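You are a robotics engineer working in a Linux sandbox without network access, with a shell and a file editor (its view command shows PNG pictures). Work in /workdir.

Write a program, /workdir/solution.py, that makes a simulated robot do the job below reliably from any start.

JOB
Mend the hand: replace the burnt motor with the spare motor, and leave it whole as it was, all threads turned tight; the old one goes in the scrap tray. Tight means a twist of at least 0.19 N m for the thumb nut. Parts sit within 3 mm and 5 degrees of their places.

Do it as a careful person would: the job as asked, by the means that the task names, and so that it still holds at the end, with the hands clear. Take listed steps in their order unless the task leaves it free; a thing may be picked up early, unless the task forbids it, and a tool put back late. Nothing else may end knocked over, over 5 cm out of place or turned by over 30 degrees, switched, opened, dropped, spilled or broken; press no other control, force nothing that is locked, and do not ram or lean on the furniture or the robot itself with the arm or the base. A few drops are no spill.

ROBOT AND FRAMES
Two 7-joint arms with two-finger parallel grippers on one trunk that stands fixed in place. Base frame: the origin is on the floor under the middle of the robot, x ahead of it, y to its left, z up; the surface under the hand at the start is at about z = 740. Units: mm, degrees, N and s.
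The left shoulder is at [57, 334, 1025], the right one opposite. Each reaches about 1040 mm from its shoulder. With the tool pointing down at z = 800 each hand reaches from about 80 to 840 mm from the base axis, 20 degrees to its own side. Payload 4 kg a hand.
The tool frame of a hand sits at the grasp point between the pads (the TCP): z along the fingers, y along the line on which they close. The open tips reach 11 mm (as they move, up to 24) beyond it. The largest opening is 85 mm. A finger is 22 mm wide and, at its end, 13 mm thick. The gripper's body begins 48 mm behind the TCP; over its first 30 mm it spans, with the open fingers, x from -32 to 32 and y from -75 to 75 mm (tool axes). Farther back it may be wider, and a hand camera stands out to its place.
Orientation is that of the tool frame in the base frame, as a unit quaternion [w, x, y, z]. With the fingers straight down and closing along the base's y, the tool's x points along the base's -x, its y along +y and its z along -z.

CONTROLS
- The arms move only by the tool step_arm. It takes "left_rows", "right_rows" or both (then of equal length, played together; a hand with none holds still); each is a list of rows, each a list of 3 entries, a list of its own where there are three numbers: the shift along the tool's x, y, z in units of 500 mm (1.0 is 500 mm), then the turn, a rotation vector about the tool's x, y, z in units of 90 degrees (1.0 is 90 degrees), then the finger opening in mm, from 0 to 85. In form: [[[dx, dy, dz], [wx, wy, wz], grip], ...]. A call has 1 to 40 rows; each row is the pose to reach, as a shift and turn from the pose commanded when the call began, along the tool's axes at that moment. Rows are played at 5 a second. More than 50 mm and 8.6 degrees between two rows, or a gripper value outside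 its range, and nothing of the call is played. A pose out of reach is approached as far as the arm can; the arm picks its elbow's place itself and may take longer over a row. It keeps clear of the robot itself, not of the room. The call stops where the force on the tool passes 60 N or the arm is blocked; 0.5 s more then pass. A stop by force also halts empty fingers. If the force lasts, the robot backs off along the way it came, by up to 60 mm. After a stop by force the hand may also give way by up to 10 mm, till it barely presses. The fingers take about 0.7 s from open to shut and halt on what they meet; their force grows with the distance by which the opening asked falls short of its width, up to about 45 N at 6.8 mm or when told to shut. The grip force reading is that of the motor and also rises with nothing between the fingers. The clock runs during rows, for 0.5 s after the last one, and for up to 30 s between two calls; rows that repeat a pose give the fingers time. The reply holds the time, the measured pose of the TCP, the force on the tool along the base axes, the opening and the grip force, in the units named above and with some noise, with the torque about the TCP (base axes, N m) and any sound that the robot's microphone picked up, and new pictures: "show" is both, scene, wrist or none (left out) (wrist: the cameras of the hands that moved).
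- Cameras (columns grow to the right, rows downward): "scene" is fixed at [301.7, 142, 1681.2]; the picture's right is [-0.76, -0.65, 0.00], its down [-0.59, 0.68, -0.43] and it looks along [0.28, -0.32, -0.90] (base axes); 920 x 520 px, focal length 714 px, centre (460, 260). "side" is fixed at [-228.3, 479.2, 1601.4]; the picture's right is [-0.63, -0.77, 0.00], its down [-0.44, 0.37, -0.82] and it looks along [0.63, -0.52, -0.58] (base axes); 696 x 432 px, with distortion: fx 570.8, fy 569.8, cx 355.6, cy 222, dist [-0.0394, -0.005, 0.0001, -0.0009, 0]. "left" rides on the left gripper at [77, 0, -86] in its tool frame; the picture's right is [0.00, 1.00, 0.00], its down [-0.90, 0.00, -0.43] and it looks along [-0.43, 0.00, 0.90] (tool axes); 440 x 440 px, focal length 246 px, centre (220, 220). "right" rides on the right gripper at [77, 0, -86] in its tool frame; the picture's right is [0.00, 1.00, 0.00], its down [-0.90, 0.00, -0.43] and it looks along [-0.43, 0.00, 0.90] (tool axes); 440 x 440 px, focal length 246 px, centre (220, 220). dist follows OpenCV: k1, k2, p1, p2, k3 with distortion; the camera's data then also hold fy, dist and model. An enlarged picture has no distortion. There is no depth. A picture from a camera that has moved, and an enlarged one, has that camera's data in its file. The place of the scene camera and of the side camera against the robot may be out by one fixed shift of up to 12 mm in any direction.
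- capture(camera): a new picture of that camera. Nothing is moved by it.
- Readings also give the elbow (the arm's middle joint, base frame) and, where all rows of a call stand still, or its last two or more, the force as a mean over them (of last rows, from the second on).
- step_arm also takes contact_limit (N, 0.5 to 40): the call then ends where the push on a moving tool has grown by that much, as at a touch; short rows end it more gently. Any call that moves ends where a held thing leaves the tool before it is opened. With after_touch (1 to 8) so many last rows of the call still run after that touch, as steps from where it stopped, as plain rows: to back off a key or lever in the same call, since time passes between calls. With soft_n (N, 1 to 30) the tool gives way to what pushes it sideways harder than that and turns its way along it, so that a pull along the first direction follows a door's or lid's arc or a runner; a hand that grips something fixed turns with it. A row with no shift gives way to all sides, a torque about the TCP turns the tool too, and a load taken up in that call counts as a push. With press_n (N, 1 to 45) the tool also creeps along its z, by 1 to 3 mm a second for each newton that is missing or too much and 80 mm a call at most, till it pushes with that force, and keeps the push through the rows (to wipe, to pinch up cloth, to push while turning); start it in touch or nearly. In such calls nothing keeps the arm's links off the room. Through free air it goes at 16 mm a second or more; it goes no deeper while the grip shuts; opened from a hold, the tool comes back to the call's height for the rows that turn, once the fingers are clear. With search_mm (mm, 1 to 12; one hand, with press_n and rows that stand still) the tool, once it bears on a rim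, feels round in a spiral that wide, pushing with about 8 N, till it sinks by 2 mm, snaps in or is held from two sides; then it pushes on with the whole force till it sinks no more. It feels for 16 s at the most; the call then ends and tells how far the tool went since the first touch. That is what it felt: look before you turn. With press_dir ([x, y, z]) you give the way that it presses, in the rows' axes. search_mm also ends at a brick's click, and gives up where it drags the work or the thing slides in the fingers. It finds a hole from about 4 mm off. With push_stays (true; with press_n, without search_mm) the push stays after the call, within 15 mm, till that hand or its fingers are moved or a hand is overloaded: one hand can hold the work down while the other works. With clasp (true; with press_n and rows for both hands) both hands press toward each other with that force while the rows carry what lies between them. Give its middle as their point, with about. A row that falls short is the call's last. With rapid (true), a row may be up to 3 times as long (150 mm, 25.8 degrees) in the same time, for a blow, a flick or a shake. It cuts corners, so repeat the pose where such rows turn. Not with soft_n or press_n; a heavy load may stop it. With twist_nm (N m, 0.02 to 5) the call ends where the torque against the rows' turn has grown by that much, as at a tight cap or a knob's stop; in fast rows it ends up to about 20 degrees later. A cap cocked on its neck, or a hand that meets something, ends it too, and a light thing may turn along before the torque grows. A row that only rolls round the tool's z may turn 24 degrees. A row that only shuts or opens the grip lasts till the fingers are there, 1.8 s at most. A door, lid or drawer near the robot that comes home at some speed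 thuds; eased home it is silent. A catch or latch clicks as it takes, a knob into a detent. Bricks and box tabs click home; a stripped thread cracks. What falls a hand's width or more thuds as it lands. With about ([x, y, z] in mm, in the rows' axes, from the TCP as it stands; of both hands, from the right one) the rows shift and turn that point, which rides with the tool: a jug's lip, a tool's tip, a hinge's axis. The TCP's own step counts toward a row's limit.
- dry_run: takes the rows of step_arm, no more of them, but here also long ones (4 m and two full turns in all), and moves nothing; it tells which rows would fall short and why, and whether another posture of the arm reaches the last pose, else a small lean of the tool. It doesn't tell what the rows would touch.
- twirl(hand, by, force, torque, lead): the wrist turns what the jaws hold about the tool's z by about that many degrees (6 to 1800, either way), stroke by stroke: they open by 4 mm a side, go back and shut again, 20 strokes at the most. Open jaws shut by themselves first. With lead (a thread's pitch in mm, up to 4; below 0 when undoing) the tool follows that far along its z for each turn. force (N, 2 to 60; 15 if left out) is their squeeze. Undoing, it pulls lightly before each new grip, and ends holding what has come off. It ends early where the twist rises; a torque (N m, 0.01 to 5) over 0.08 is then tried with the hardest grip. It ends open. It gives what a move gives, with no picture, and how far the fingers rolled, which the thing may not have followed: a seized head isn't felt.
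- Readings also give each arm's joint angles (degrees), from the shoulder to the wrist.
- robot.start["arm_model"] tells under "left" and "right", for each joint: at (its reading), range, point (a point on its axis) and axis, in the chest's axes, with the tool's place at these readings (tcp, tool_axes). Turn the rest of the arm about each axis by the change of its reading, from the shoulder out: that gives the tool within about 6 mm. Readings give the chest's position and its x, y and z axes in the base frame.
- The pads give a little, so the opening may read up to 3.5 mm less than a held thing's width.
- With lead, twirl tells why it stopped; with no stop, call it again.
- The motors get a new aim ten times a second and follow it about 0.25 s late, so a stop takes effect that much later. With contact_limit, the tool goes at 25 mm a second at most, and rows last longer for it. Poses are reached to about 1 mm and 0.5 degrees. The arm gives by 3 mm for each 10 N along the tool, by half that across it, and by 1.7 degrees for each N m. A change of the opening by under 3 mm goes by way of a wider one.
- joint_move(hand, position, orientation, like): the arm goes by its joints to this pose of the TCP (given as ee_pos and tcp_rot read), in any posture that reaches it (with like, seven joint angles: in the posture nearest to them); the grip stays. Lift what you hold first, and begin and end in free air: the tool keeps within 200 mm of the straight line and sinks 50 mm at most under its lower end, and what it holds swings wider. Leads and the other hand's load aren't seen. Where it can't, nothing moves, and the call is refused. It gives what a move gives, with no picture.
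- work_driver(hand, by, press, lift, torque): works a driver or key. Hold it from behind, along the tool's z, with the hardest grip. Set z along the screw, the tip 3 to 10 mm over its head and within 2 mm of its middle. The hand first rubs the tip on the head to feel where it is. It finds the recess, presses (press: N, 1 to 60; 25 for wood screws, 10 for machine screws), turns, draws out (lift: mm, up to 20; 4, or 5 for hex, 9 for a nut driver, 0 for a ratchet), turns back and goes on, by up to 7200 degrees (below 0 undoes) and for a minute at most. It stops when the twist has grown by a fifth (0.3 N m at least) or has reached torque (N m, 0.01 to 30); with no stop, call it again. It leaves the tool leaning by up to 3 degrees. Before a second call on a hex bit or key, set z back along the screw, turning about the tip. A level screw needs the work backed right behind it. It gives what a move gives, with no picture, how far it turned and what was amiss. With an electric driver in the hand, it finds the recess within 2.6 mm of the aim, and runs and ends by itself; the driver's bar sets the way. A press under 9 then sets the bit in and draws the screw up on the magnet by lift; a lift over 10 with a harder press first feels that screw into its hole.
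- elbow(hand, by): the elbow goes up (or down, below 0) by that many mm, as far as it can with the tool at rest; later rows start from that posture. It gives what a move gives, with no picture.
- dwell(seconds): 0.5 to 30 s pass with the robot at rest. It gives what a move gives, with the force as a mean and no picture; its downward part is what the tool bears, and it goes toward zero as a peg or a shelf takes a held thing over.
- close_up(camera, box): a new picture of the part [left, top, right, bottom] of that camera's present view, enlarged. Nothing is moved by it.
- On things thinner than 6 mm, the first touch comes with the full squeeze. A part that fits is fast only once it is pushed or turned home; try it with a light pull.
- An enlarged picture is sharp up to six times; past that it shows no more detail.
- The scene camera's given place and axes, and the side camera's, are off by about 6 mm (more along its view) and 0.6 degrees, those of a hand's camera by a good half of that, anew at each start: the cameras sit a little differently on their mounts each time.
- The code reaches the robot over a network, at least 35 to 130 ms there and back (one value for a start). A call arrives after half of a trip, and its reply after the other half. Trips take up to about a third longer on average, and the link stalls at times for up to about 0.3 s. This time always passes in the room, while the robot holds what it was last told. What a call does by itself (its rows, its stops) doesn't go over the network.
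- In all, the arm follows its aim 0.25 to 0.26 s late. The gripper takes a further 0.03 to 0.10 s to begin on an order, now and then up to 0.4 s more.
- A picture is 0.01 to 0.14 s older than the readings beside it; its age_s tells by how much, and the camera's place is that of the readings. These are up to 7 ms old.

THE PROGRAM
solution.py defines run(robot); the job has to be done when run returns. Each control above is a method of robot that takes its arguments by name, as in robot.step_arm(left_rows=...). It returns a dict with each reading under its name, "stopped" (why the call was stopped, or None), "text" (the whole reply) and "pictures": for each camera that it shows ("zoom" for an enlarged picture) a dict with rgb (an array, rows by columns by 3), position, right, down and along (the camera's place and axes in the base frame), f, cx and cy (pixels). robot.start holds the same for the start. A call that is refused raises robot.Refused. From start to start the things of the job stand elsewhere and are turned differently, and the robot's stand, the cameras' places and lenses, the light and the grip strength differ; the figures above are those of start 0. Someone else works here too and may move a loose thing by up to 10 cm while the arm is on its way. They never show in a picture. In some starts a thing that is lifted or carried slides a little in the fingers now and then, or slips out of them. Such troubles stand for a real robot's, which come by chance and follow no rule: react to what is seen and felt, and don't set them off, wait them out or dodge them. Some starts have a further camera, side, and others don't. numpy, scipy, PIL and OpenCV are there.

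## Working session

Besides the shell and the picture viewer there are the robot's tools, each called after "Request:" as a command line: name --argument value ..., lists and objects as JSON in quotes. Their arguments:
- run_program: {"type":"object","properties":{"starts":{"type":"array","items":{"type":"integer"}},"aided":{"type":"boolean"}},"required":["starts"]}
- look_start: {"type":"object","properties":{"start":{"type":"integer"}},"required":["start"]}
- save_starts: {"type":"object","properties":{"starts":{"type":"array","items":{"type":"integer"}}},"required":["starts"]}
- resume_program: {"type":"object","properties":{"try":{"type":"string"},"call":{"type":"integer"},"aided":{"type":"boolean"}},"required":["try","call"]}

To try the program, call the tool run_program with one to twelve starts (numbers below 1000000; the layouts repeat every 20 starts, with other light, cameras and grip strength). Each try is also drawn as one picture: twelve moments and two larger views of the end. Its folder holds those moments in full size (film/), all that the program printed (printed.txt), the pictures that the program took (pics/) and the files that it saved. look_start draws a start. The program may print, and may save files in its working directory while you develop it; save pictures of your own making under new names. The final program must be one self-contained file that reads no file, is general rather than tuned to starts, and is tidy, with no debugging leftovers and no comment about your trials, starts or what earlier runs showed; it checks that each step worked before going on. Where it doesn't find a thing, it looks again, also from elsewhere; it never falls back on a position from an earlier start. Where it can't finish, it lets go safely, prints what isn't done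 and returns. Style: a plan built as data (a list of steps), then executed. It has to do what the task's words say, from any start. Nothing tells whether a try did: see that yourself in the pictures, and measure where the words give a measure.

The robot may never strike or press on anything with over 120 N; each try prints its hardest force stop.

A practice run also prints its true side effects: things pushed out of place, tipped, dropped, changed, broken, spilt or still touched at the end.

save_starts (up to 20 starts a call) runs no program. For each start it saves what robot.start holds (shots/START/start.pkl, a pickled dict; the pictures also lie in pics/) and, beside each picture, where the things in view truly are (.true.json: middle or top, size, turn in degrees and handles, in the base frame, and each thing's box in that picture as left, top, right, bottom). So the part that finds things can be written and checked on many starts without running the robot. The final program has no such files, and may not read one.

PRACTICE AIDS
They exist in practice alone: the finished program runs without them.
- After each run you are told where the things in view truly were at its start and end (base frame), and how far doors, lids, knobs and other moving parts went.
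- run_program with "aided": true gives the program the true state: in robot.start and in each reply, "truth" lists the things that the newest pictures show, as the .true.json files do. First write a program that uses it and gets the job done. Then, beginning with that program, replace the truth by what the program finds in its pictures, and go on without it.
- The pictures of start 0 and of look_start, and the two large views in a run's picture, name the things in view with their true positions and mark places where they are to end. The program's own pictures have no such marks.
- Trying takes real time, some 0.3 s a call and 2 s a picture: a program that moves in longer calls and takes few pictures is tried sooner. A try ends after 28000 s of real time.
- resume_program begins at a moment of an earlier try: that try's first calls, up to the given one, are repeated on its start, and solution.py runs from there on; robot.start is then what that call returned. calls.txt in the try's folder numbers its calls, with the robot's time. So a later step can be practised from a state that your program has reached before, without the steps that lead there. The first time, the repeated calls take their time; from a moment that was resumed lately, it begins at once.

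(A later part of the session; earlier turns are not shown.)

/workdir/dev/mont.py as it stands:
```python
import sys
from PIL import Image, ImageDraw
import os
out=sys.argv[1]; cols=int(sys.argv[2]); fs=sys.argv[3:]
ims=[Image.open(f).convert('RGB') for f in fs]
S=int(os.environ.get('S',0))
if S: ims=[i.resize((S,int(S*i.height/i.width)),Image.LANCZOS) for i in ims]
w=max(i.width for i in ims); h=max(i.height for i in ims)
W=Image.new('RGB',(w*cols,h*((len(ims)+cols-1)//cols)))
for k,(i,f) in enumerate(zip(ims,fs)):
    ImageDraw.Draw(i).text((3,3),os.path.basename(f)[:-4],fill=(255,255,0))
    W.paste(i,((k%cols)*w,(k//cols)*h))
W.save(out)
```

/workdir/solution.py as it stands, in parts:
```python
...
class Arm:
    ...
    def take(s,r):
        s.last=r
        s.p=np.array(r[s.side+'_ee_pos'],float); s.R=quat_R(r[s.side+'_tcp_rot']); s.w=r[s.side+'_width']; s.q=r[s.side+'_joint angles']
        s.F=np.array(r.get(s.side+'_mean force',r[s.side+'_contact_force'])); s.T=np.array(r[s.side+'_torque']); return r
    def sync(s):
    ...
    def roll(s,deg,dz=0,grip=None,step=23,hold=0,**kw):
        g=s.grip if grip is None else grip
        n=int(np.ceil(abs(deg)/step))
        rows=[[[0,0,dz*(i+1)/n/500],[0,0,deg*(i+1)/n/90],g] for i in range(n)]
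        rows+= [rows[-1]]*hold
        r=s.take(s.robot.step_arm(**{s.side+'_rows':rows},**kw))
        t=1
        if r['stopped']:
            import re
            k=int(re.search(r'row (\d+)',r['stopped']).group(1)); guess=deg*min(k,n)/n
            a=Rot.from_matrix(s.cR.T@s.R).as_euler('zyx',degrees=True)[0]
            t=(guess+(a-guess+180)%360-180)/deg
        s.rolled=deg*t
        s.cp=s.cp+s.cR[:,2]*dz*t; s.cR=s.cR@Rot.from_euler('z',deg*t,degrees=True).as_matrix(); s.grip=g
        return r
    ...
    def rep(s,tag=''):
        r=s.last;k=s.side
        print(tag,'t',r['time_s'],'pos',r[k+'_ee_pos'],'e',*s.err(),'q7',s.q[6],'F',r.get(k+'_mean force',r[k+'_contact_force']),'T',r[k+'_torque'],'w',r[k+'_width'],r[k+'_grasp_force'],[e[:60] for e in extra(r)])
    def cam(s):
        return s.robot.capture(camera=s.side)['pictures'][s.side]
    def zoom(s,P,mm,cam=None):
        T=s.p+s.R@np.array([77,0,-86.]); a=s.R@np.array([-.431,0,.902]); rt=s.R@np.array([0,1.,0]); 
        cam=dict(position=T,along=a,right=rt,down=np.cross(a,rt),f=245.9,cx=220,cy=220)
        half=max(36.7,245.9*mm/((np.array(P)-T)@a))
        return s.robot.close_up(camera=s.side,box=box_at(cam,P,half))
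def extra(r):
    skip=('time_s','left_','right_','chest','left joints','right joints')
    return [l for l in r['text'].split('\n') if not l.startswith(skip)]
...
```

```bash
cd /workdir; cat > dev/base.py <<'E'
import numpy as np, cv2, pickle, re, time
from scipy.spatial.transform import Rotation as Rot
def quat_R(q):
    return Rot.from_quat([q[1], q[2], q[3], q[0]]).as_matrix()
def turn(v): return Rot.from_rotvec(v,degrees=True).as_matrix()
def rotvec(R): return Rot.from_matrix(R).as_rotvec(degrees=True)
def wrap(a,period=360): return (a+period/2)%period-period/2
def down(yaw=0.0, tilt=0.0):
    return turn([0,0,yaw]) @ np.diag([-1.0, 1.0, -1.0]) @ turn([0,tilt,0])
def swing(a,b):
    c=np.cross(a,b); n=np.linalg.norm(c)
    return np.zeros(3) if n<1e-9 else c/n*np.degrees(np.arctan2(n,a@b))
class Arm:
    def __init__(s, robot, side):
        s.robot=robot; s.side=side; s.take(robot.start); s.grip=min(85,s.w); s.sync()
        s.shoulder=np.array([57,334 if side=='left' else -334,1025.])
    def take(s,r):
        s.last=r
        s.p=np.array(r[s.side+'_ee_pos'],float); s.R=quat_R(r[s.side+'_tcp_rot']); s.w=r[s.side+'_width']; s.q=r[s.side+'_joint angles']
        s.F=np.array(r.get(s.side+'_mean force',r[s.side+'_contact_force'])); s.T=np.array(r[s.side+'_torque']); return r
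    def sync(s):
        s.cp=s.p.copy(); s.cR=s.R.copy(); s.n=1
    def play(s,poses,g,**kw):
        rows=[[list(s.cR.T@(p-s.cp)/500),list(rotvec(s.cR.T@R)/90),g] for p,R in poses]
        moved=np.linalg.norm(poses[-1][0]-s.cp)>5
        s.grip=g
        r=s.take(s.robot.step_arm(**{s.side+'_rows':rows},**kw))
        s.cp,s.cR=poses[-1]
        if r['stopped'] or 'press_n' in kw or np.linalg.norm(s.p-s.cp)>6 or np.linalg.norm(rotvec(s.R@s.cR.T))>2: s.sync()
        elif moved and np.linalg.norm(s.F)<2.5:
            s.n=min(s.n+1,6); s.cp=s.cp+(s.p-s.cp)/s.n; s.cR=turn(rotvec(s.R@s.cR.T)/s.n)@s.cR
        return r
    def az(s,p,R):
        d=p-310*R[:,2]-s.shoulder; return np.degrees(np.arctan2(d[1],d[0]))
    def move(s,p=None,R=None,grip=None,step=40,hold=0,**kw):
        p=s.cp if p is None else np.array(p,float); R=s.cR if R is None else R
        g=s.grip if grip is None else grip
        p0,R0=s.cp,s.cR
        sw=swing(R0[:,2],R[:,2]); roll=rotvec((turn(sw)@R0).T@R)[2]
        q=s.q[6]+roll+s.az(p,R)-s.az(p0,R0)
        if abs(q)>180 and abs(roll)>20: roll+=wrap(q)-q
        n=int(max(1,np.ceil(np.linalg.norm(p-p0)/step),np.ceil(np.hypot(np.linalg.norm(sw),roll)/8)))
        poses=[(p0+(p-p0)*t,turn(sw*t)@R0@turn([0,0,roll*t])) for t in np.arange(1,n+1)/n]+[(p,R)]*hold
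        size=20 if abs(roll)>160 else 40
        for i in range(0,len(poses),size):
            r=s.play(poses[i:i+size],g,**kw)
            if r['stopped']: break
        return r
    def roll(s,deg,dz=0,grip=None,step=23,hold=0,**kw):
        g=s.grip if grip is None else grip
        n=int(np.ceil(abs(deg)/step))
        rows=[[[0,0,dz*(i+1)/n/500],[0,0,deg*(i+1)/n/90],g] for i in range(n)]
        rows+= [rows[-1]]*hold
        r=s.take(s.robot.step_arm(**{s.side+'_rows':rows},**kw)); s.grip=g
        guess=deg
        if r['stopped']:
            m=re.search(r'row (\d+)',r['stopped'])
            if m: guess=deg*min(int(m.group(1)),n)/n
        s.rolled=guess+wrap(Rot.from_matrix(s.cR.T@s.R).as_euler('ZYX',degrees=True)[0]-guess)
        s.cp=s.cp+s.cR[:,2]*dz; s.cR=s.cR@turn([0,0,deg])
        if r['stopped'] or 'press_n' in kw or abs(s.rolled-deg)>2: s.sync()
        return r
    def jaws(s,g):
        s.move(grip=g)
    def err(s):
        return np.round(s.p-s.cp,1).tolist(), np.round(rotvec(s.R@s.cR.T),1).tolist()
    def rep(s,tag=''):
        r=s.last;k=s.side
        print(tag,'t',r['time_s'],'pos',r[k+'_ee_pos'],'e',*s.err(),'q7',s.q[6],'F',s.F.tolist(),'T',r[k+'_torque'],'w',r[k+'_width'],r[k+'_grasp_force'],[re.sub(r'\(left hand\)|stopped in ','',e)[:70] for e in extra(r)])
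    def cam(s):
        return s.robot.capture(camera=s.side)['pictures'][s.side]
    def zoom(s,P,mm,cam=None):
        T=s.p+s.R@np.array([77,0,-86.]); a=s.R@np.array([-.431,0,.902]); rt=s.R@np.array([0,1.,0]); 
        cam=dict(position=T,along=a,right=rt,down=np.cross(a,rt),f=245.9,cx=220,cy=220)
        half=min(219,max(36.7,245.9*mm/((np.array(P)-T)@a)))
        return s.robot.close_up(camera=s.side,box=box_at(cam,P,half))
def extra(r):
    skip=('time_s','left_','right_','chest','left joints','right joints')
    return [l for l in r['text'].split('\n') if not l.startswith(skip)]
def project(cam,P):
    d=np.asarray(P,float)-cam['position']
    z=d@cam['along']
    return np.stack([cam['cx']+cam['f']*(d@cam['right'])/z, cam['cy']+cam['f']*(d@cam['down'])/z],-1)
def box_at(cam,P,half):
    u,v=project(cam,P)
    u=np.clip(u,half,440-half); v=np.clip(v,half,440-half)
    return [int(u-half),int(v-half),int(u+half),int(v+half)]
def truth(robot,name):
    r=robot.capture(camera='scene')
    print([(t['name'],t.get('centre'),t.get('yaw'),t.get('tilt')) for t in r['truth'] if name in t['name']])
def go(L,p,yaw,z=900,grip=None):
    if L.cp[2]<z-2: L.move([L.cp[0],L.cp[1],z],down(yaw_of(L)))
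    L.move([p[0],p[1],max(z,p[2])],down(yaw),grip=grip)
    if p[2]<z: L.move(p,down(yaw))
def yaw_of(L): return np.degrees(np.arctan2(-L.cR[1,0],-L.cR[0,0]))
def undo(L,x,y):
    go(L,[x,y,880],0,grip=28)
    L.roll(150-L.q[6]); y0=yaw_of(L)
    L.move([x,y,858],down(y0),step=4,contact_limit=5); L.rep('down')
    for i in range(10):
        L.jaws(0 if i==0 else 18); 
        L.roll(-320,-320/360)
        if i>=5:
            L.move(L.cp+[0,0,5],step=1,contact_limit=4); L.rep('pull %d'%i)
            if not L.last['stopped']: break
        L.move([x,y,858+(i+1)*320/360],down(yaw_of(L)),grip=28)
        L.roll(320); 
    L.move(L.cp+[0,0,20],step=4,contact_limit=5); L.rep('lift')
def put(L,p,yaw,opening,tag):
    go(L,[p[0],p[1],p[2]+8],yaw)
    L.move([p[0],p[1],p[2]-6],step=2,contact_limit=3); L.rep('put '+tag)
    L.zoom(L.p+[0,0,-18],30)
    L.jaws(opening)
    L.move(L.cp+[0,0,40])
E
cat dev/base.py > solution.py; cat >> solution.py <<'E'
def run(robot):
    L=Arm(robot,'left'); R=Arm(robot,'right')
    R.move([330,-480,1100]); R.rep('right')
    undo(L,590,106)
    put(L,[470,200,767],180,34,'nutA'); L.zoom([470,200,747],30)
    undo(L,590,8)
    put(L,[470,140,767],180,34,'nutB'); L.zoom([470,140,747],30)
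    go(L,[590,57,900],90,grip=30); L.zoom([590,57,830],75)
    L.move([590,57,858],step=4,contact_limit=5); L.jaws(0); L.rep('guard held')
    L.zoom([590,57,840],40); L.cam()
    L.move([590,57,885],step=3,contact_limit=8); L.rep('guard up')
    L.zoom([590,57,865],80); L.cam()
    put(L,[600,300,771],90,30,'guard'); L.zoom([600,300,745],80)
    go(L,[566,55,880],90,grip=32); L.zoom([566,55,815],30);L.zoom([566,55,815],70)
    L.move([566,55,837.5],step=4,contact_limit=5); L.rep('gear'); L.jaws(0); L.rep('gear held')
    L.zoom([566,55,818],20)
    L.move([566,55,860],step=3,contact_limit=8); L.rep('gear up')
    L.zoom([566,55,840],20)
    put(L,[470,260,765.5],90,34,'gear'); L.zoom([470,260,747],20)
    go(L,[566,64,880],90,grip=28); L.zoom([566,64,810],30)
    L.move([566,64,822],step=4,contact_limit=5); L.rep('motor'); L.jaws(0); L.rep('motor held')
    L.zoom([566,64,810],30)
    L.move([566,64,880],step=3,contact_limit=8); L.rep('motor up')
    L.zoom([566,64,865],30)
    L.move([566,64,910])
    L.move([540,-240,910],down(130,15)); L.rep('over tray'); L.cam(); robot.capture(camera='scene'); robot.capture(camera='side')
    print(robot.dry_run(left_rows=[[[0.5,0,0],[0,0,0],0]]))
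    print(robot.dry_run(left_rows=[[[0.0,0,0.1],[0,0,0],0]]))
    L.move([540,-240,810]); L.move([540,-240,780],step=2,contact_limit=3); L.rep('in tray')
    L.jaws(40); L.move([540,-240,910])
    truth(robot,'')
    go(L,[566,64,880],90,grip=28); L.zoom([566,64,790],30); L.zoom([566,64,790],70)
    go(L,[566,64,880],0,grip=28,z=880); L.zoom([566,64,790],30)
    go(L,[640,64,880],0,grip=28,z=880); L.zoom([566,64,790],30); L.zoom([590,57,800],80)
    go(L,[526,-18,880],162,grip=28); L.zoom([526,-18,778],30)
    robot.close_up(camera='scene',box=[290,320,400,430])
E
```

```text
(no output)
```

Request:
run_program --starts '[0]' --aided true

```text
start 0: the program ran to its end; ended at 298 s after 157 calls; force stops 0; side effects: none; picture: runs/007_start0/film.png
truly, at the start (base frame, mm): finger motor middle [614.0, 64.0, 798.0], turned -90.0 degrees; spare motor middle [526.0, -18.0, 764.0], turned -18.0 degrees; drive gear middle [566.0, 55.0, 818.0], turned -90.0 degrees; drive gear middle [614.0, 55.0, 818.0], turned -90.0 degrees; gear guard middle [590.0, 57.0, 838.0], turned -90.0 degrees; thumb nut middle [590.0, 106.0, 838.0], turned -90.0 degrees; thumb nut middle [590.0, 8.0, 838.0], turned -90.0 degrees; burnt motor middle [566.0, 64.0, 798.0], turned -90.0 degrees; scrap tray top [550.0, -250.0, 744.0], turned -90.0 degrees; scrap tray middle [550.0, -250.0, 753.0], turned -90.0 degrees
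truly, at the end (base frame, mm): finger motor middle [614.0, 64.0, 798.0], turned -90.0 degrees; spare motor middle [526.0, -18.0, 764.0], turned -18.0 degrees; drive gear middle [470.0, 260.0, 746.0], turned -90.0 degrees; drive gear middle [614.0, 55.0, 818.0], turned -90.0 degrees; gear guard middle [600.0, 300.0, 751.0], turned -90.0 degrees; thumb nut middle [470.0, 200.0, 747.0], turned -110.0 degrees; thumb nut middle [469.0, 139.0, 747.0], turned -147.0 degrees; burnt motor middle [543.0, -244.0, 768.0], turned -50.0 degrees; scrap tray top [550.0, -250.0, 744.0], turned -90.0 degrees; scrap tray middle [550.0, -250.0, 753.0], turned -90.0 degrees; leaflet middle [882.0, -34.0, 873.0], turned -77.0 degrees
me': 'leaflet', 'centre': [882.0, -34.0, 873.0], 'size': [420.0, 193.0, 265.0], 'yaw': -77.0, 'tilt': 0, 'foot_top_z': [740.0, 1005.0]}], 'pictures': {}}
{'stopped': None, 'text': 'every row is in reach', 'every row is in reach': '', 'truth': [{'name': 'finger motor', 'centre': [614.0, 64.0, 798.0], 'size': [34.0, 18.0, 48.0], 'yaw': -90.0, 'tilt': 0, 'foot_top_z': [774.0, 821.0]}, {'name': 'spare motor', 'centre': [526.0, -18.0, 764.0], 'size': [34.0, 18.0, 48.0], 'yaw': -18.0, 'tilt': 0, 'foot_top_z': [740.0, 787.0]}, {'name': 'drive gear', 'centre': [470.0, 260.0, 746.0], 'size': [25.0, 24.0, 12.0], 'yaw': -90.0, 'tilt': 0, 'foot_top_z': [740.0, 752.0]}, {'name': 'drive gear', 'centre': [614.0, 55.0, 818.0], 'size': [25.0, 24.0, 12.0], 'yaw': -90.0, 'tilt': 0, 'foot_top_z': [812.0, 824.0]}, {'name': 'gear guard', 'centre': [600.0, 300.0, 751.0], 'size': [122.0, 84.0, 22.0], 'yaw': -90.0, 'tilt': 0, 'foot_top_z': [740.0, 762.0]}, {'name': 'thumb nut', 'centre': [470.0, 200.0, 747.0], 'size': [23.0, 22.0, 14.0], 'yaw': -110.0, 'tilt': 0, 'foot_top_z': [740.0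, 754.0]}, {'name': 'thumb nut', 'centre': [469.0, 139.0, 747.0], 'size': [23.0, 22.0, 14.0], 'yaw': -147.0, 'tilt': 0, 'foot_top_z': [740.0, 754.0]}, {'name': 'burnt motor', 'centre': [544.0, -247.0, 886.0], 'size': [34.0, 18.0, 48.0], 'yaw': -50.0, 'tilt': 15, 'foot_top_z': [858.0, 913.0]}, {'name': 'scrap tray', 'top': [550.0, -250.0, 744.0], 'size': [112.0, 82.0], 'yaw': -90.0}, {'name': 'scrap tray', 'centre': [550.0, -250.0, 753.0], 'size': [120.0, 90.0, 26.0], 'yaw': -90.0, 'tilt': 0, 'foot_top_z': [740.0, 766.0]}, {'name': 'leaflet', 'centre': [882.0, -34.0, 873.0], 'size': [420.0, 193.0, 265.0], 'yaw': -77.0, 'tilt': 0, 'foot_top_z': [740.0, 1005.0]}], 'pictures': {}}
in tray t 280.3 pos [539.3, -239.0, 795.3] e [0.0, 0.0, 0.0] [0.0, 0.0, 0.0] q7 11.3 F [0.0, -0.7, 0.1] T [0.0, -0.02, 0.02] w 18.2 44.5 ['row 9 : the force on the tool changed by as much as was asked; the com']
[('finger motor', [614.0, 64.0, 798.0], -90.0, 0), ('spare motor', [526.0, -18.0, 764.0], -18.0, 0), ('drive gear', [470.0, 260.0, 746.0], -90.0, 0), ('drive gear', [614.0, 55.0, 818.0], -90.0, 0), ('gear guard', [600.0, 300.0, 751.0], -90.0, 0), ('thumb nut', [470.0, 200.0, 747.0], -110.0, 0), ('thumb nut', [469.0, 139.0, 747.0], -147.0, 0), ('burnt motor', [543.0, -244.0, 768.0], -50.0, 0), ('scrap tray', None, -90.0, None), ('scrap tray', [550.0, -250.0, 753.0], -90.0, 0), ('leaflet', [882.0, -34.0, 873.0], -77.0, 0)]
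```

```bash
cd /workdir; cat runs/007_start0/printed.txt | cut -c1-170 | head -22;cd runs/007_start0/pics; ls *.png | tr '\n' ' '; tail -1 ../calls.txt
```

```text
right t 2.8 pos [331.5, -479.3, 1100.5] e [0.8, 0.3, 0.2] [0.0, 0.0, 0.0] q7 162.9 F [-0.1, 0.6, 0.0] T [0.0, -0.01, -0.01] w 85.1 0.0 []
down t 10.2 pos [590.6, 104.4, 857.2] e [0.5, -1.2, -0.6] [0.0, 0.1, 0.1] q7 147.4 F [-0.6, 0.4, -1.0] T [0.02, -0.01, 0.0] w 28.1 0.0 []
pull 5 t 83.4 pos [590.2, 106.0, 863.6] e [0.0, 0.0, 0.0] [0.0, 0.0, 0.0] q7 -107.8 F [2.0, 3.3, 0.1] T [-0.02, 0.04, 0.03] w 22.4 24.4 ['row 5 : the force on the tool ch
pull 6 t 97.7 pos [589.5, 105.6, 869.6] e [-0.5, -0.4, 0.4] [-0.1, -0.1, -0.4] q7 -104.8 F [1.2, 2.5, -0.8] T [0.09, -0.03, 0.0] w 22.6 24.2 []
lift t 99.4 pos [589.4, 105.8, 890.1] e [-0.3, -0.1, 0.4] [-0.2, -0.0, -0.4] q7 -105.4 F [-0.1, 0.7, -0.8] T [0.0, 0.02, 0.01] w 22.6 24.9 []
put nutA t 107.2 pos [471.0, 200.2, 767.5] e [0.0, 0.0, 0.0] [0.0, 0.0, 0.0] q7 20.2 F [-0.4, 0.2, 0.4] T [-0.03, -0.01, 0.01] w 22.6 24.2 ['row 6 : the force on the tool
down t 120.0 pos [589.3, 8.7, 857.0] e [-0.6, 0.6, -0.8] [0.1, -0.1, -0.0] q7 149.9 F [-1.0, -0.3, 0.4] T [0.01, 0.03, 0.0] w 27.7 0.2 []
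pull 5 t 193.5 pos [590.2, 7.7, 862.5] e [0.0, 0.0, 0.0] [0.0, 0.0, 0.0] q7 -137.5 F [0.0, 0.3, -1.0] T [-0.07, 0.05, 0.03] w 22.6 24.9 ['row 4 : the force on the tool ch
pull 6 t 208.3 pos [589.3, 7.6, 870.1] e [-0.7, -0.4, 0.9] [0.1, -0.4, 0.1] q7 -140.5 F [-0.5, 0.1, -0.4] T [0.0, 0.01, -0.04] w 22.3 24.9 []
lift t 209.9 pos [590.1, 8.4, 889.9] e [0.1, 0.2, 0.3] [0.0, -0.2, 0.1] q7 -141.4 F [0.1, -0.6, -0.1] T [0.03, -0.01, -0.01] w 22.3 24.8 []
put nutB t 218.1 pos [469.7, 138.6, 767.4] e [0.0, 0.0, 0.0] [0.0, 0.0, 0.0] q7 7.0 F [0.1, -0.7, 0.8] T [-0.01, -0.04, 0.0] w 22.3 25.2 ['row 6 : the force on the tool c
guard held t 228.8 pos [589.6, 57.5, 857.5] e [-0.3, 0.4, -0.3] [0.2, -0.1, -0.2] q7 71.2 F [0.23, -0.3, 0.36] T [-0.09, -0.11, 0.02] w 14.1 44.7 []
guard up t 231.7 pos [589.2, 56.9, 884.5] e [-0.7, -0.1, -0.4] [0.1, -0.1, -0.1] q7 70.6 F [0.0, 0.3, 0.9] T [0.0, -0.04, 0.01] w 14.1 45.0 []
put guard t 238.0 pos [600.3, 300.2, 770.5] e [0.0, 0.0, 0.0] [0.0, 0.0, 0.0] q7 97.9 F [0.9, 0.2, 0.1] T [0.03, -0.03, 0.03] w 14.1 45.4 ['row 6 : the force on the tool 
gear t 247.4 pos [567.1, 55.6, 837.5] e [0.9, 0.5, 0.0] [-0.1, 0.2, -0.1] q7 70.9 F [1.1, 0.0, 0.1] T [0.02, 0.01, 0.01] w 32.1 0.0 []
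gear held t 248.4 pos [567.1, 55.5, 837.9] e [0.9, 0.4, 0.4] [-0.2, 0.1, -0.1] q7 70.9 F [0.01, -0.07, 0.26] T [-0.01, -0.01, 0.01] w 24.0 45.2 []
gear up t 250.8 pos [566.0, 55.5, 859.8] e [0.0, 0.4, -0.2] [-0.1, 0.0, -0.1] q7 70.4 F [0.8, 0.0, 0.3] T [0.01, -0.02, -0.02] w 24.0 44.5 []
put gear t 256.9 pos [470.0, 260.8, 766.0] e [0.0, 0.0, 0.0] [0.0, 0.0, 0.0] q7 94.5 F [-1.2, -0.4, 0.0] T [-0.02, 0.01, 0.02] w 24.0 44.5 ['row 6 : the force on the tool
motor t 267.0 pos [565.3, 63.9, 822.6] e [-0.6, -0.1, 0.5] [0.0, 0.2, -0.1] q7 71.5 F [0.3, -0.1, -0.8] T [-0.01, 0.0, 0.01] w 27.9 0.0 []
motor held t 268.0 pos [565.4, 63.9, 822.9] e [-0.5, -0.1, 0.8] [-0.0, -0.0, -0.1] q7 71.5 F [0.11, 0.51, 0.24] T [-0.03, 0.01, 0.01] w 18.2 45.0 []
motor up t 272.7 pos [566.0, 63.3, 880.1] e [0.0, -0.6, 0.1] [-0.0, -0.0, -0.1] q7 70.2 F [0.1, 0.0, -1.1] T [-0.01, -0.02, -0.02] w 18.2 44.9 []
over tray t 275.9 pos [539.9, -242.0, 909.6] e [-0.1, -1.7, -0.3] [0.2, 0.2, 0.0] q7 8.4 F [-0.4, 0.4, -0.6] T [0.01, 0.03, -0.01] w 18.2 45.2 []
000_left.png 000_right.png 000_scene.png 000_side.png 055_zoom.png 058_zoom.png 108_zoom.png 111_zoom.png 114_zoom.png 118_zoom.png 119_left.png 121_zoom.png 122_left.png 127_zoom.png 131_zoom.png 135_zoom.png 136_zoom.png 139_zoom.png 141_zoom.png 147_zoom.png 150_zoom.png 154_zoom.png 158_zoom.png 160_zoom.png 163_left.png 164_scene.png 165_side.png 172_scene.png 175_zoom.png 176_zoom.png 178_zoom.png 180_zoom.png 181_zoom.png 187_zoom.png 188_zoom.png 157 298.2 s close_up
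```

```bash
cd /workdir; grep -a "'stopped'" runs/007_start0/printed.txt | cut -c1-700 | head -1; cd runs/007_start0/pics; S=400 python3 /workdir/dev/mont.py /tmp/a.png 4 055_zoom.png 058_zoom.png 114_zoom.png 118_zoom.png 121_zoom.png 122_left.png 131_zoom.png 135_zoom.png 136_zoom.png 139_zoom.png 141_zoom.png 150_zoom.png;  S=400 python3 /workdir/dev/mont.py /tmp/b.png 4 154_zoom.png 158_zoom.png 160_zoom.png 163_left.png 175_zoom.png 176_zoom.png 178_zoom.png 180_zoom.png 181_zoom.png 187_zoom.png 188_zoom.png 165_side.png
```

```text
{'stopped': None, 'text': 'left hand would fall short: row 1 (row 1: joint 4 at its end (1 is at the shoulder); short by 205.0 mm and 0.0 degrees; no clear posture reaches the last pose from here)', 'left hand would fall short': 'row 1 (row 1: joint 4 at its end (1 is at the shoulder); short by 205.0 mm and 0.0 degrees; no clear posture reaches the last pose from here)', 'truth': [{'name': 'finger motor', 'centre': [614.0, 64.0, 798.0], 'size': [34.0, 18.0, 48.0], 'yaw': -90.0, 'tilt': 0, 'foot_top_z': [774.0, 821.0]}, {'name': 'spare motor', 'centre': [526.0, -18.0, 764.0], 'size': [34.0, 18.0, 48.0], 'yaw': -18.0, 'tilt': 0, 'foot_top_z': [740.0, 787.0]}, {'name': 'drive gear', 'centre': [
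```

View /tmp/a.png

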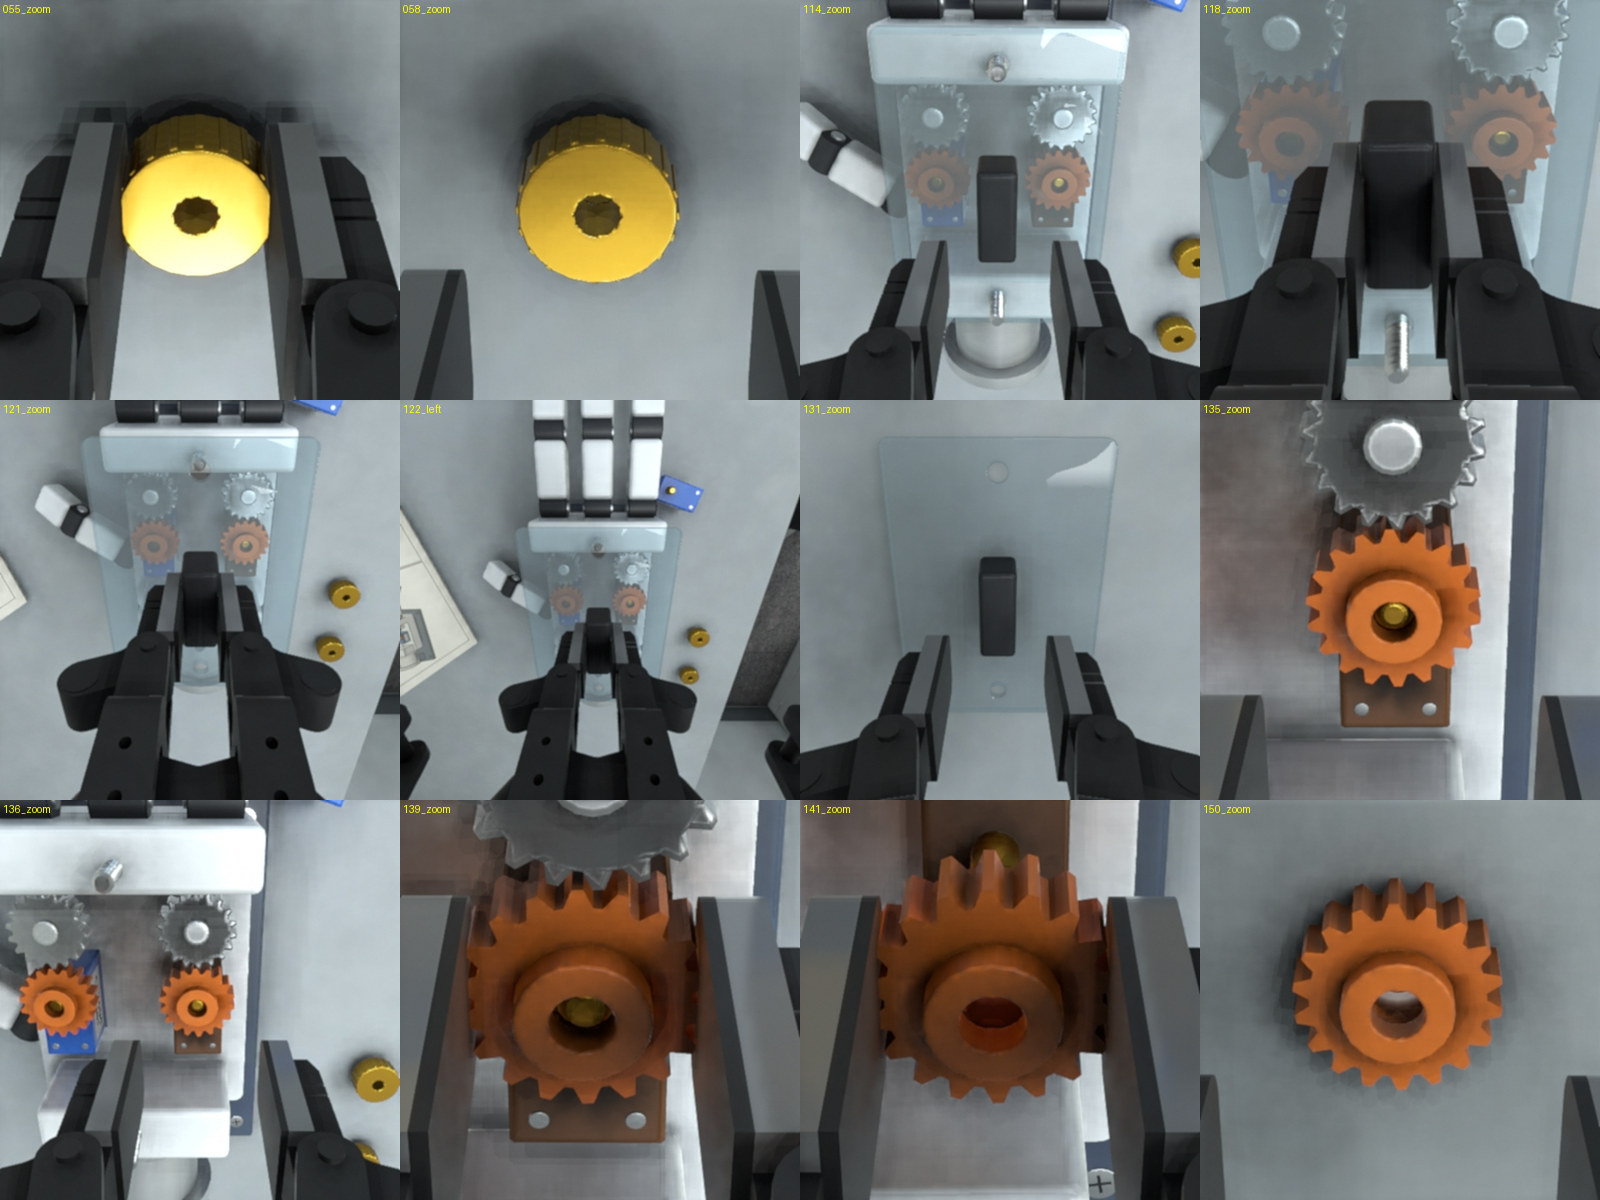

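View /tmp/b.png

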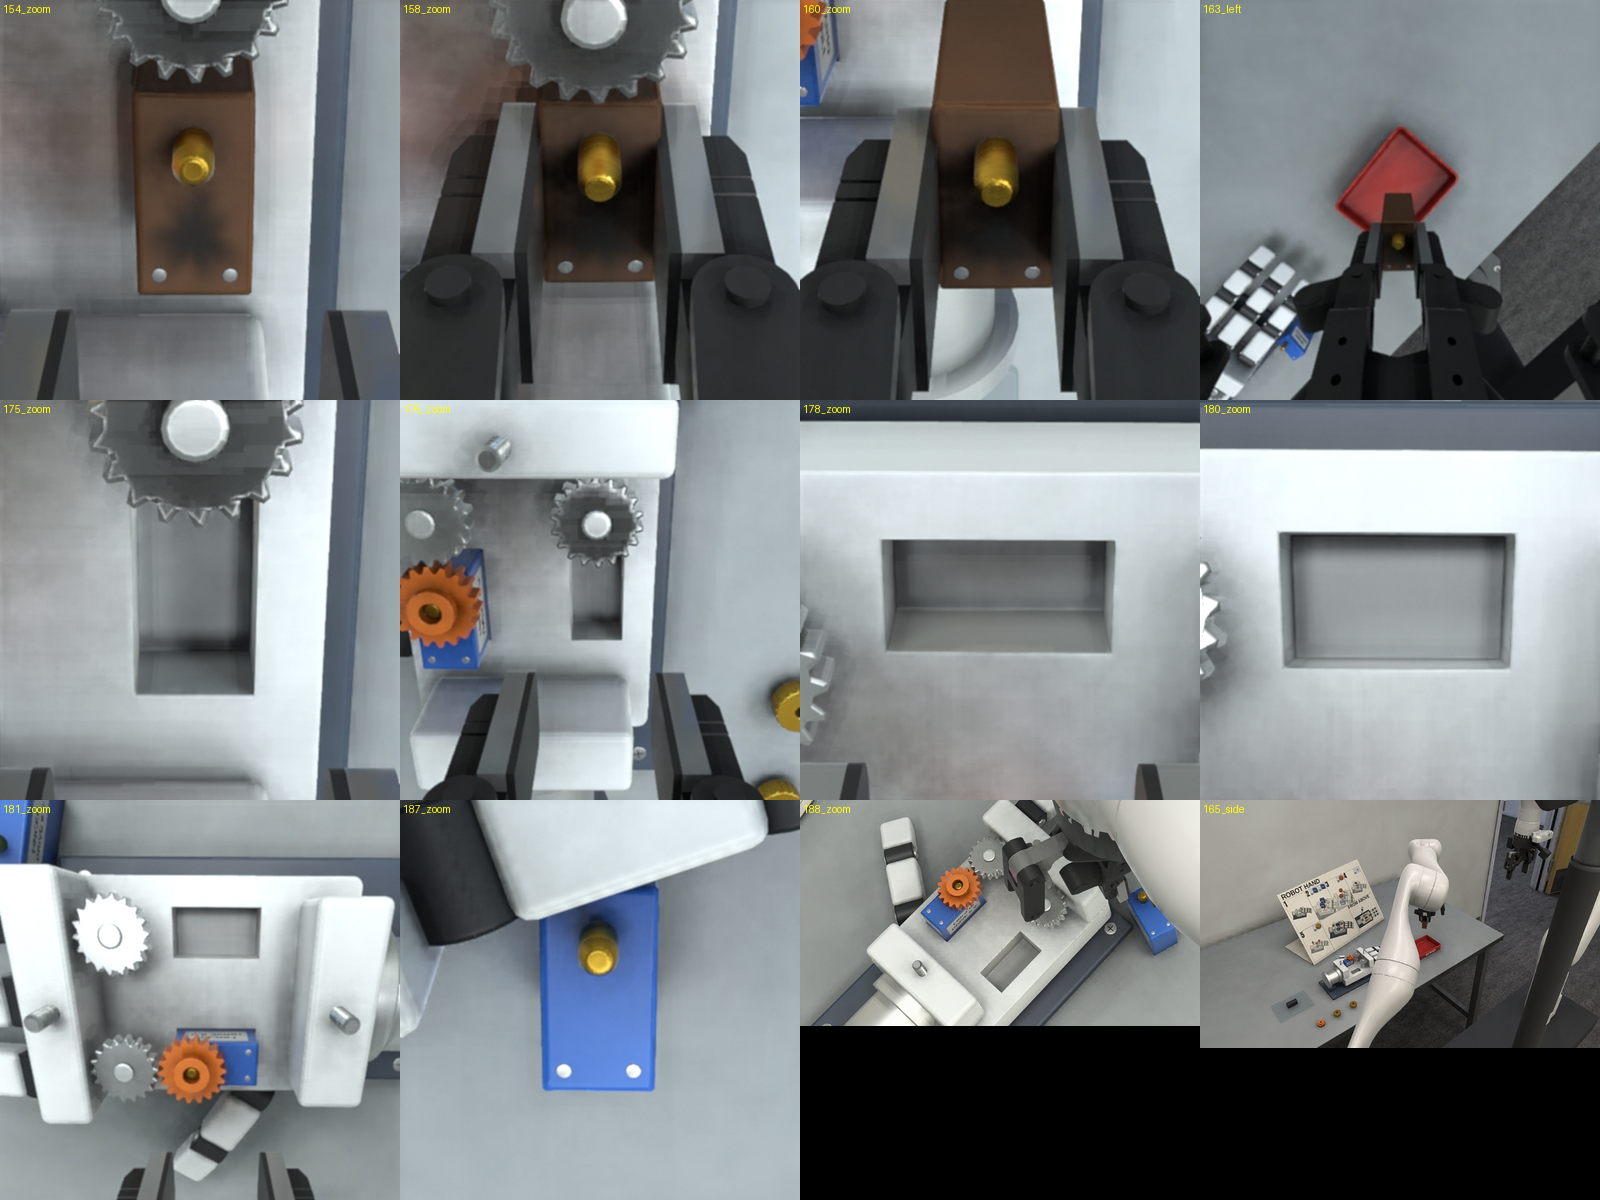

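```bash
cd /workdir; cat dev/base.py > solution.py; cat >> solution.py <<'E'
def run(robot):
    L=Arm(robot,'left')
    go(L,[526,-18,880],162,grip=28)
    L.move([526,-18,789],down(162),step=4,contact_limit=5); L.rep('at spare'); L.jaws(0); L.rep('held')
    L.move([526,-18,880],down(162),step=4,contact_limit=8); L.zoom(L.p+[0,0,-15],30)
    truth(robot,'spare')
    go(L,[566,64,880],90); L.move([566,64,850],down(90),step=4,contact_limit=5); L.rep('over pocket'); L.zoom(L.p+[0,0,-25],40)
    L.move([566,64,815],down(90),step=2,contact_limit=5); L.rep('in pocket'); truth(robot,'spare')
    for d in ([2,0,0],[-4,0,0],[2,0,0],[0,2,0],[0,-4,0],[0,2,0]):
        L.move(L.cp+d,step=0.5,contact_limit=3); L.rep('wiggle')
    L.jaws(28); L.move([566,64,880],down(90)); truth(robot,'spare'); L.zoom([566,64,810],30)
    go(L,[470,260,800],90,grip=34); L.move([470,260,765.5],down(90),step=4,contact_limit=5); L.jaws(0); L.rep('gear held')
    go(L,[566,55,852],90); L.rep('over shaft'); L.zoom(L.p+[0,0,-20],25)
    L.move([566,55,830],down(90),step=1,contact_limit=4); L.rep('gear on'); L.zoom(L.p+[0,0,-20],25)
    L.jaws(32); L.move([566,55,880],down(90)); truth(robot,'gear'); L.zoom([566,55,818],30)
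    go(L,[600,300,800],90,grip=30); L.move([600,300,770.5],down(90),step=4,contact_limit=5); L.jaws(0); L.rep('guard held')
    go(L,[590,57,878],90); L.rep('over studs'); L.zoom([590,8,843],15); L.zoom([590,106,843],15)
    L.move([590,57,850],down(90),step=1,contact_limit=4); L.rep('guard on')
    L.jaws(30); L.move([590,57,900],down(90)); truth(robot,'guard')
    go(L,[470,200,800],270,grip=34); L.move([470,200,766],down(270),step=4,contact_limit=5); L.jaws(18); L.rep('nut held')
    go(L,[590,106,875],270); L.roll(-140-L.q[6]); L.rep('over stud')
    L.move([590,106,850],down(yaw_of(L)),step=1,contact_limit=4); L.rep('nut on'); truth(robot,'nut')
    for i in range(9):
        L.roll(300,300/360,twist_nm=0.1,press_n=4) if i==0 else L.roll(300,300/360,twist_nm=0.1)
        L.rep('screw %d %.0f'%(i,L.rolled))
        if L.last['stopped']: break
        L.jaws(28); L.roll(-300); L.move([590,106,L.p[2]],down(yaw_of(L)),grip=18)
    truth(robot,'nut')
E
```

```text
(no output)
```

Request:
resume_program --try "007_start0" --call 156 --aided true

```text
start 0: the program ran to its end; ended at 428 s after 75 calls; force stops 0; side effects: hr guard is still touched; hr nut1 is still touched; picture: runs/008_start0/film.png
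truly, at the start (base frame, mm): finger motor middle [614.0, 64.0, 798.0], turned -90.0 degrees; spare motor middle [526.0, -18.0, 764.0], turned -18.0 degrees; drive gear middle [566.0, 55.0, 818.0], turned -90.0 degrees; drive gear middle [614.0, 55.0, 818.0], turned -90.0 degrees; gear guard middle [590.0, 57.0, 838.0], turned -90.0 degrees; thumb nut middle [590.0, 106.0, 838.0], turned -90.0 degrees; thumb nut middle [590.0, 8.0, 838.0], turned -90.0 degrees; burnt motor middle [566.0, 64.0, 798.0], turned -90.0 degrees; scrap tray top [550.0, -250.0, 744.0], turned -90.0 degrees; scrap tray middle [550.0, -250.0, 753.0], turned -90.0 degrees
truly, at the end (base frame, mm): finger motor middle [614.0, 64.0, 798.0], turned -90.0 degrees; spare motor middle [526.0, -18.0, 764.0], turned -18.0 degrees; drive gear middle [564.0, 56.0, 796.0], turned -88.0 degrees; gear guard middle [590.0, 58.0, 838.0], turned -90.0 degrees; thumb nut middle [590.0, 106.0, 842.0], turned -20.0 degrees; thumb nut middle [469.0, 139.0, 747.0], turned -146.0 degrees; burnt motor middle [544.0, -246.0, 768.0], turned -50.0 degrees; scrap tray top [550.0, -250.0, 744.0], turned -90.0 degrees; leaflet middle [882.0, -34.0, 873.0], turned -77.0 degrees; scrap tray middle [550.0, -250.0, 753.0], turned -90.0 degrees
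, -0.0, 0.5] [-0.1, 0.0, -0.1] q7 74.4 F [-0.7, 0.0, -0.1] T [-0.02, -0.01, -0.04] w 0.2 36.2 []
[('spare motor', [526.0, -18.0, 764.0], -18.0, 0)]
gear held t 344.8 pos [469.5, 259.9, 765.5] e [-0.4, -0.1, 0.0] [-0.1, 0.0, 0.4] q7 99.0 F [0.39, -0.29, 0.05] T [0.01, 0.01, -0.02] w 23.7 45.0 []
over shaft t 349.1 pos [566.2, 55.0, 852.3] e [0.2, 0.0, 0.2] [-0.1, 0.1, 0.3] q7 72.0 F [-0.5, -0.5, 0.9] T [0.01, 0.02, -0.03] w 23.7 45.4 []
gear on t 354.4 pos [565.8, 55.0, 829.9] e [-0.2, 0.0, -0.1] [0.1, -0.0, 0.0] q7 73.0 F [0.2, 0.0, -0.1] T [-0.04, -0.01, -0.01] w 23.7 45.0 []
[('drive gear', [564.0, 56.0, 796.0], -88.0, 0), ('drive gear', [614.0, 55.0, 818.0], -92.0, 0), ('gear guard', [600.0, 300.0, 751.0], -90.0, 0)]
guard held t 364.3 pos [600.5, 300.3, 770.3] e [0.4, 0.2, -0.2] [0.1, -0.1, -0.0] q7 100.1 F [0.01, 0.14, 0.22] T [0.03, 0.01, 0.04] w 14.3 44.8 []
over studs t 368.8 pos [589.1, 58.8, 877.5] e [-0.8, 1.5, -0.4] [0.1, -0.0, -0.1] q7 73.0 F [-0.4, -0.3, -0.6] T [0.03, 0.02, 0.02] w 14.3 45.3 []
guard on t 374.7 pos [590.1, 57.1, 857.0] e [0.0, 0.0, 0.0] [0.0, 0.0, 0.0] q7 73.1 F [-0.5, 0.1, -0.1] T [-0.04, -0.04, 0.0] w 14.3 45.1 ['row 25 : the force on the tool changed by as much as was asked; the co']
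[('gear guard', [590.0, 57.0, 838.0], -90.0, 0)]
nut held t 387.7 pos [469.7, 198.8, 765.5] e [-0.2, -1.1, -0.3] [-0.1, 0.1, 0.1] q7 -56.6 F [0.25, -0.18, -0.02] T [-0.02, 0.0, 0.02] w 23.0 25.7 []
over stud t 393.0 pos [590.5, 104.5, 875.2] e [0.1, -1.4, 0.3] [-0.0, -0.1, -0.2] q7 -133.5 F [-0.6, -1.0, -0.4] T [0.02, 0.0, 0.03] w 23.0 26.0 []
nut on t 395.6 pos [590.3, 105.3, 868.7] e [0.0, 0.0, 0.0] [0.0, 0.0, 0.0] q7 -133.2 F [0.8, -0.5, 1.0] T [-0.03, -0.03, -0.02] w 23.0 25.7 ['row 10 : the force on the tool changed by as much as was asked; the co']
[('thumb nut', [589.0, 106.0, 850.0], -52.0, 0), ('thumb nut', [469.0, 139.0, 747.0], -146.0, 0)]
screw 0 300 t 404.1 pos [591.0, 106.4, 860.6] e [0.0, 0.0, 0.0] [0.0, 0.0, 0.0] q7 129.3 F [1.5, 1.1, 4.2] T [0.09, 0.0, 0.03] w 23.0 26.1 []
screw 1 300 t 417.4 pos [589.7, 105.5, 857.4] e [-0.3, -0.5, 0.2] [0.2, -0.3, 0.1] q7 95.7 F [-0.6, 2.9, 2.3] T [0.11, -0.05, 0.03] w 22.6 21.5 []
screw 2 95 t 427.4 pos [589.9, 105.8, 855.0] e [0.0, 0.0, 0.0] [0.0, 0.0, 0.0] q7 -70.9 F [-0.6, 1.3, 0.3] T [0.01, 0.01, -0.01] w 22.5 23.3 ['row 5 : the torque grew by the amount asked; the commanded pose is now']
[('thumb nut', [590.0, 106.0, 842.0], -20.0, 0), ('thumb nut', [469.0, 139.0, 747.0], -146.0, 0)]
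```

```bash
cd /workdir; ls runs; cat runs/008*/printed.txt | cut -c1-220 | head -24;cd runs/008*/pics; ls *.png | tr '\n' ' '; tail -1 ../calls.txt
```

```text
002_start0
003_start0
004_start0
005_start0
006_start0
007_start0
008_start0
at spare t 308.1 pos [526.1, -17.7, 812.3] e [0.0, 0.0, 0.0] [0.0, 0.0, 0.0] q7 2.7 F [0.1, -0.3, 0.2] T [0.01, -0.03, -0.01] w 27.7 0.0 ['row 19 : the force on the tool changed by as much as was asked; the co']
held t 309.3 pos [524.9, -17.8, 812.5] e [-1.2, -0.1, 0.2] [0.0, 0.0, 0.0] q7 2.7 F [-0.01, -0.03, 0.16] T [0.03, 0.03, -0.03] w 0.2 36.1 []
[('spare motor', [526.0, -18.0, 764.0], -18.0, 0)]
over pocket t 320.1 pos [566.0, 64.9, 849.6] e [0.0, 0.8, -0.3] [-0.1, 0.2, -0.1] q7 73.4 F [0.0, 0.7, 0.4] T [-0.01, -0.04, -0.01] w 0.2 36.6 []
in pocket t 324.4 pos [565.7, 64.3, 814.9] e [-0.2, 0.2, -0.1] [-0.1, 0.2, -0.1] q7 74.6 F [-0.6, 0.6, 0.0] T [0.01, 0.03, 0.01] w 0.2 36.2 []
[('spare motor', [526.0, -18.0, 764.0], -18.0, 0)]
wiggle t 326.0 pos [567.1, 64.1, 815.3] e [-0.9, 0.0, 0.3] [-0.1, 0.2, -0.1] q7 74.6 F [0.0, -0.2, 0.6] T [0.0, 0.01, -0.02] w 0.2 36.1 []
wiggle t 328.2 pos [564.4, 64.9, 815.0] e [0.4, 0.9, 0.0] [-0.1, 0.0, -0.1] q7 74.6 F [-0.9, -0.1, -0.2] T [0.03, 0.02, 0.02] w 0.2 35.7 []
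wiggle t 329.6 pos [565.5, 64.5, 815.1] e [-0.5, 0.5, 0.1] [-0.1, 0.2, -0.1] q7 74.6 F [1.1, 0.0, 0.3] T [0.0, -0.01, 0.04] w 0.2 36.7 []
wiggle t 331.1 pos [565.9, 66.1, 815.0] e [-0.1, 0.0, 0.0] [-0.1, 0.0, -0.1] q7 74.7 F [0.9, 0.0, 0.4] T [0.0, 0.01, 0.0] w 0.2 35.6 []
wiggle t 333.4 pos [566.4, 62.0, 815.7] e [0.4, -0.0, 0.7] [-0.1, 0.0, -0.1] q7 74.3 F [1.1, -0.7, -0.3] T [0.0, -0.01, 0.03] w 0.2 36.6 []
wiggle t 334.8 pos [566.2, 64.0, 815.5] e [0.2, -0.0, 0.5] [-0.1, 0.0, -0.1] q7 74.4 F [-0.7, 0.0, -0.1] T [-0.02, -0.01, -0.04] w 0.2 36.2 []
[('spare motor', [526.0, -18.0, 764.0], -18.0, 0)]
gear held t 344.8 pos [469.5, 259.9, 765.5] e [-0.4, -0.1, 0.0] [-0.1, 0.0, 0.4] q7 99.0 F [0.39, -0.29, 0.05] T [0.01, 0.01, -0.02] w 23.7 45.0 []
over shaft t 349.1 pos [566.2, 55.0, 852.3] e [0.2, 0.0, 0.2] [-0.1, 0.1, 0.3] q7 72.0 F [-0.5, -0.5, 0.9] T [0.01, 0.02, -0.03] w 23.7 45.4 []
gear on t 354.4 pos [565.8, 55.0, 829.9] e [-0.2, 0.0, -0.1] [0.1, -0.0, 0.0] q7 73.0 F [0.2, 0.0, -0.1] T [-0.04, -0.01, -0.01] w 23.7 45.0 []
[('drive gear', [564.0, 56.0, 796.0], -88.0, 0), ('drive gear', [614.0, 55.0, 818.0], -92.0, 0), ('gear guard', [600.0, 300.0, 751.0], -90.0, 0)]
guard held t 364.3 pos [600.5, 300.3, 770.3] e [0.4, 0.2, -0.2] [0.1, -0.1, -0.0] q7 100.1 F [0.01, 0.14, 0.22] T [0.03, 0.01, 0.04] w 14.3 44.8 []
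over studs t 368.8 pos [589.1, 58.8, 877.5] e [-0.8, 1.5, -0.4] [0.1, -0.0, -0.1] q7 73.0 F [-0.4, -0.3, -0.6] T [0.03, 0.02, 0.02] w 14.3 45.3 []
guard on t 374.7 pos [590.1, 57.1, 857.0] e [0.0, 0.0, 0.0] [0.0, 0.0, 0.0] q7 73.1 F [-0.5, 0.1, -0.1] T [-0.04, -0.04, 0.0] w 14.3 45.1 ['row 25 : the force on the tool changed by as much as was asked; the co']
[('gear guard', [590.0, 57.0, 838.0], -90.0, 0)]
nut held t 387.7 pos [469.7, 198.8, 765.5] e [-0.2, -1.1, -0.3] [-0.1, 0.1, 0.1] q7 -56.6 F [0.25, -0.18, -0.02] T [-0.02, 0.0, 0.02] w 23.0 25.7 []
over stud t 393.0 pos [590.5, 104.5, 875.2] e [0.1, -1.4, 0.3] [-0.0, -0.1, -0.2] q7 -133.5 F [-0.6, -1.0, -0.4] T [0.02, 0.0, 0.03] w 23.0 26.0 []
nut on t 395.6 pos [590.3, 105.3, 868.7] e [0.0, 0.0, 0.0] [0.0, 0.0, 0.0] q7 -133.2 F [0.8, -0.5, 1.0] T [-0.03, -0.03, -0.02] w 23.0 25.7 ['row 10 : the force on the tool changed by as much as was asked; the co']
190_zoom.png 197_zoom.png 198_scene.png 203_zoom.png 205_scene.png 214_scene.png 215_zoom.png 224_zoom.png 226_zoom.png 230_scene.png 231_zoom.png 240_zoom.png 241_zoom.png 246_scene.png 257_scene.png 268_scene.png 231 427.5 s capture
```

```bash
cd /workdir; ls runs/008_start0/film; cd runs/008_start0/; S=800 python3 /workdir/dev/mont.py /tmp/a.png 2 film/00*.png film/01*.png ../007_start0/film/11*.png ../007_start0/pics/164_scene.png
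```

```text
00_0s.png
01_23s.png
02_49s.png
03_75s.png
04_103s.png
05_134s.png
06_174s.png
07_230s.png
08_285s.png
09_337s.png
10_377s.png
11_428s.png
```

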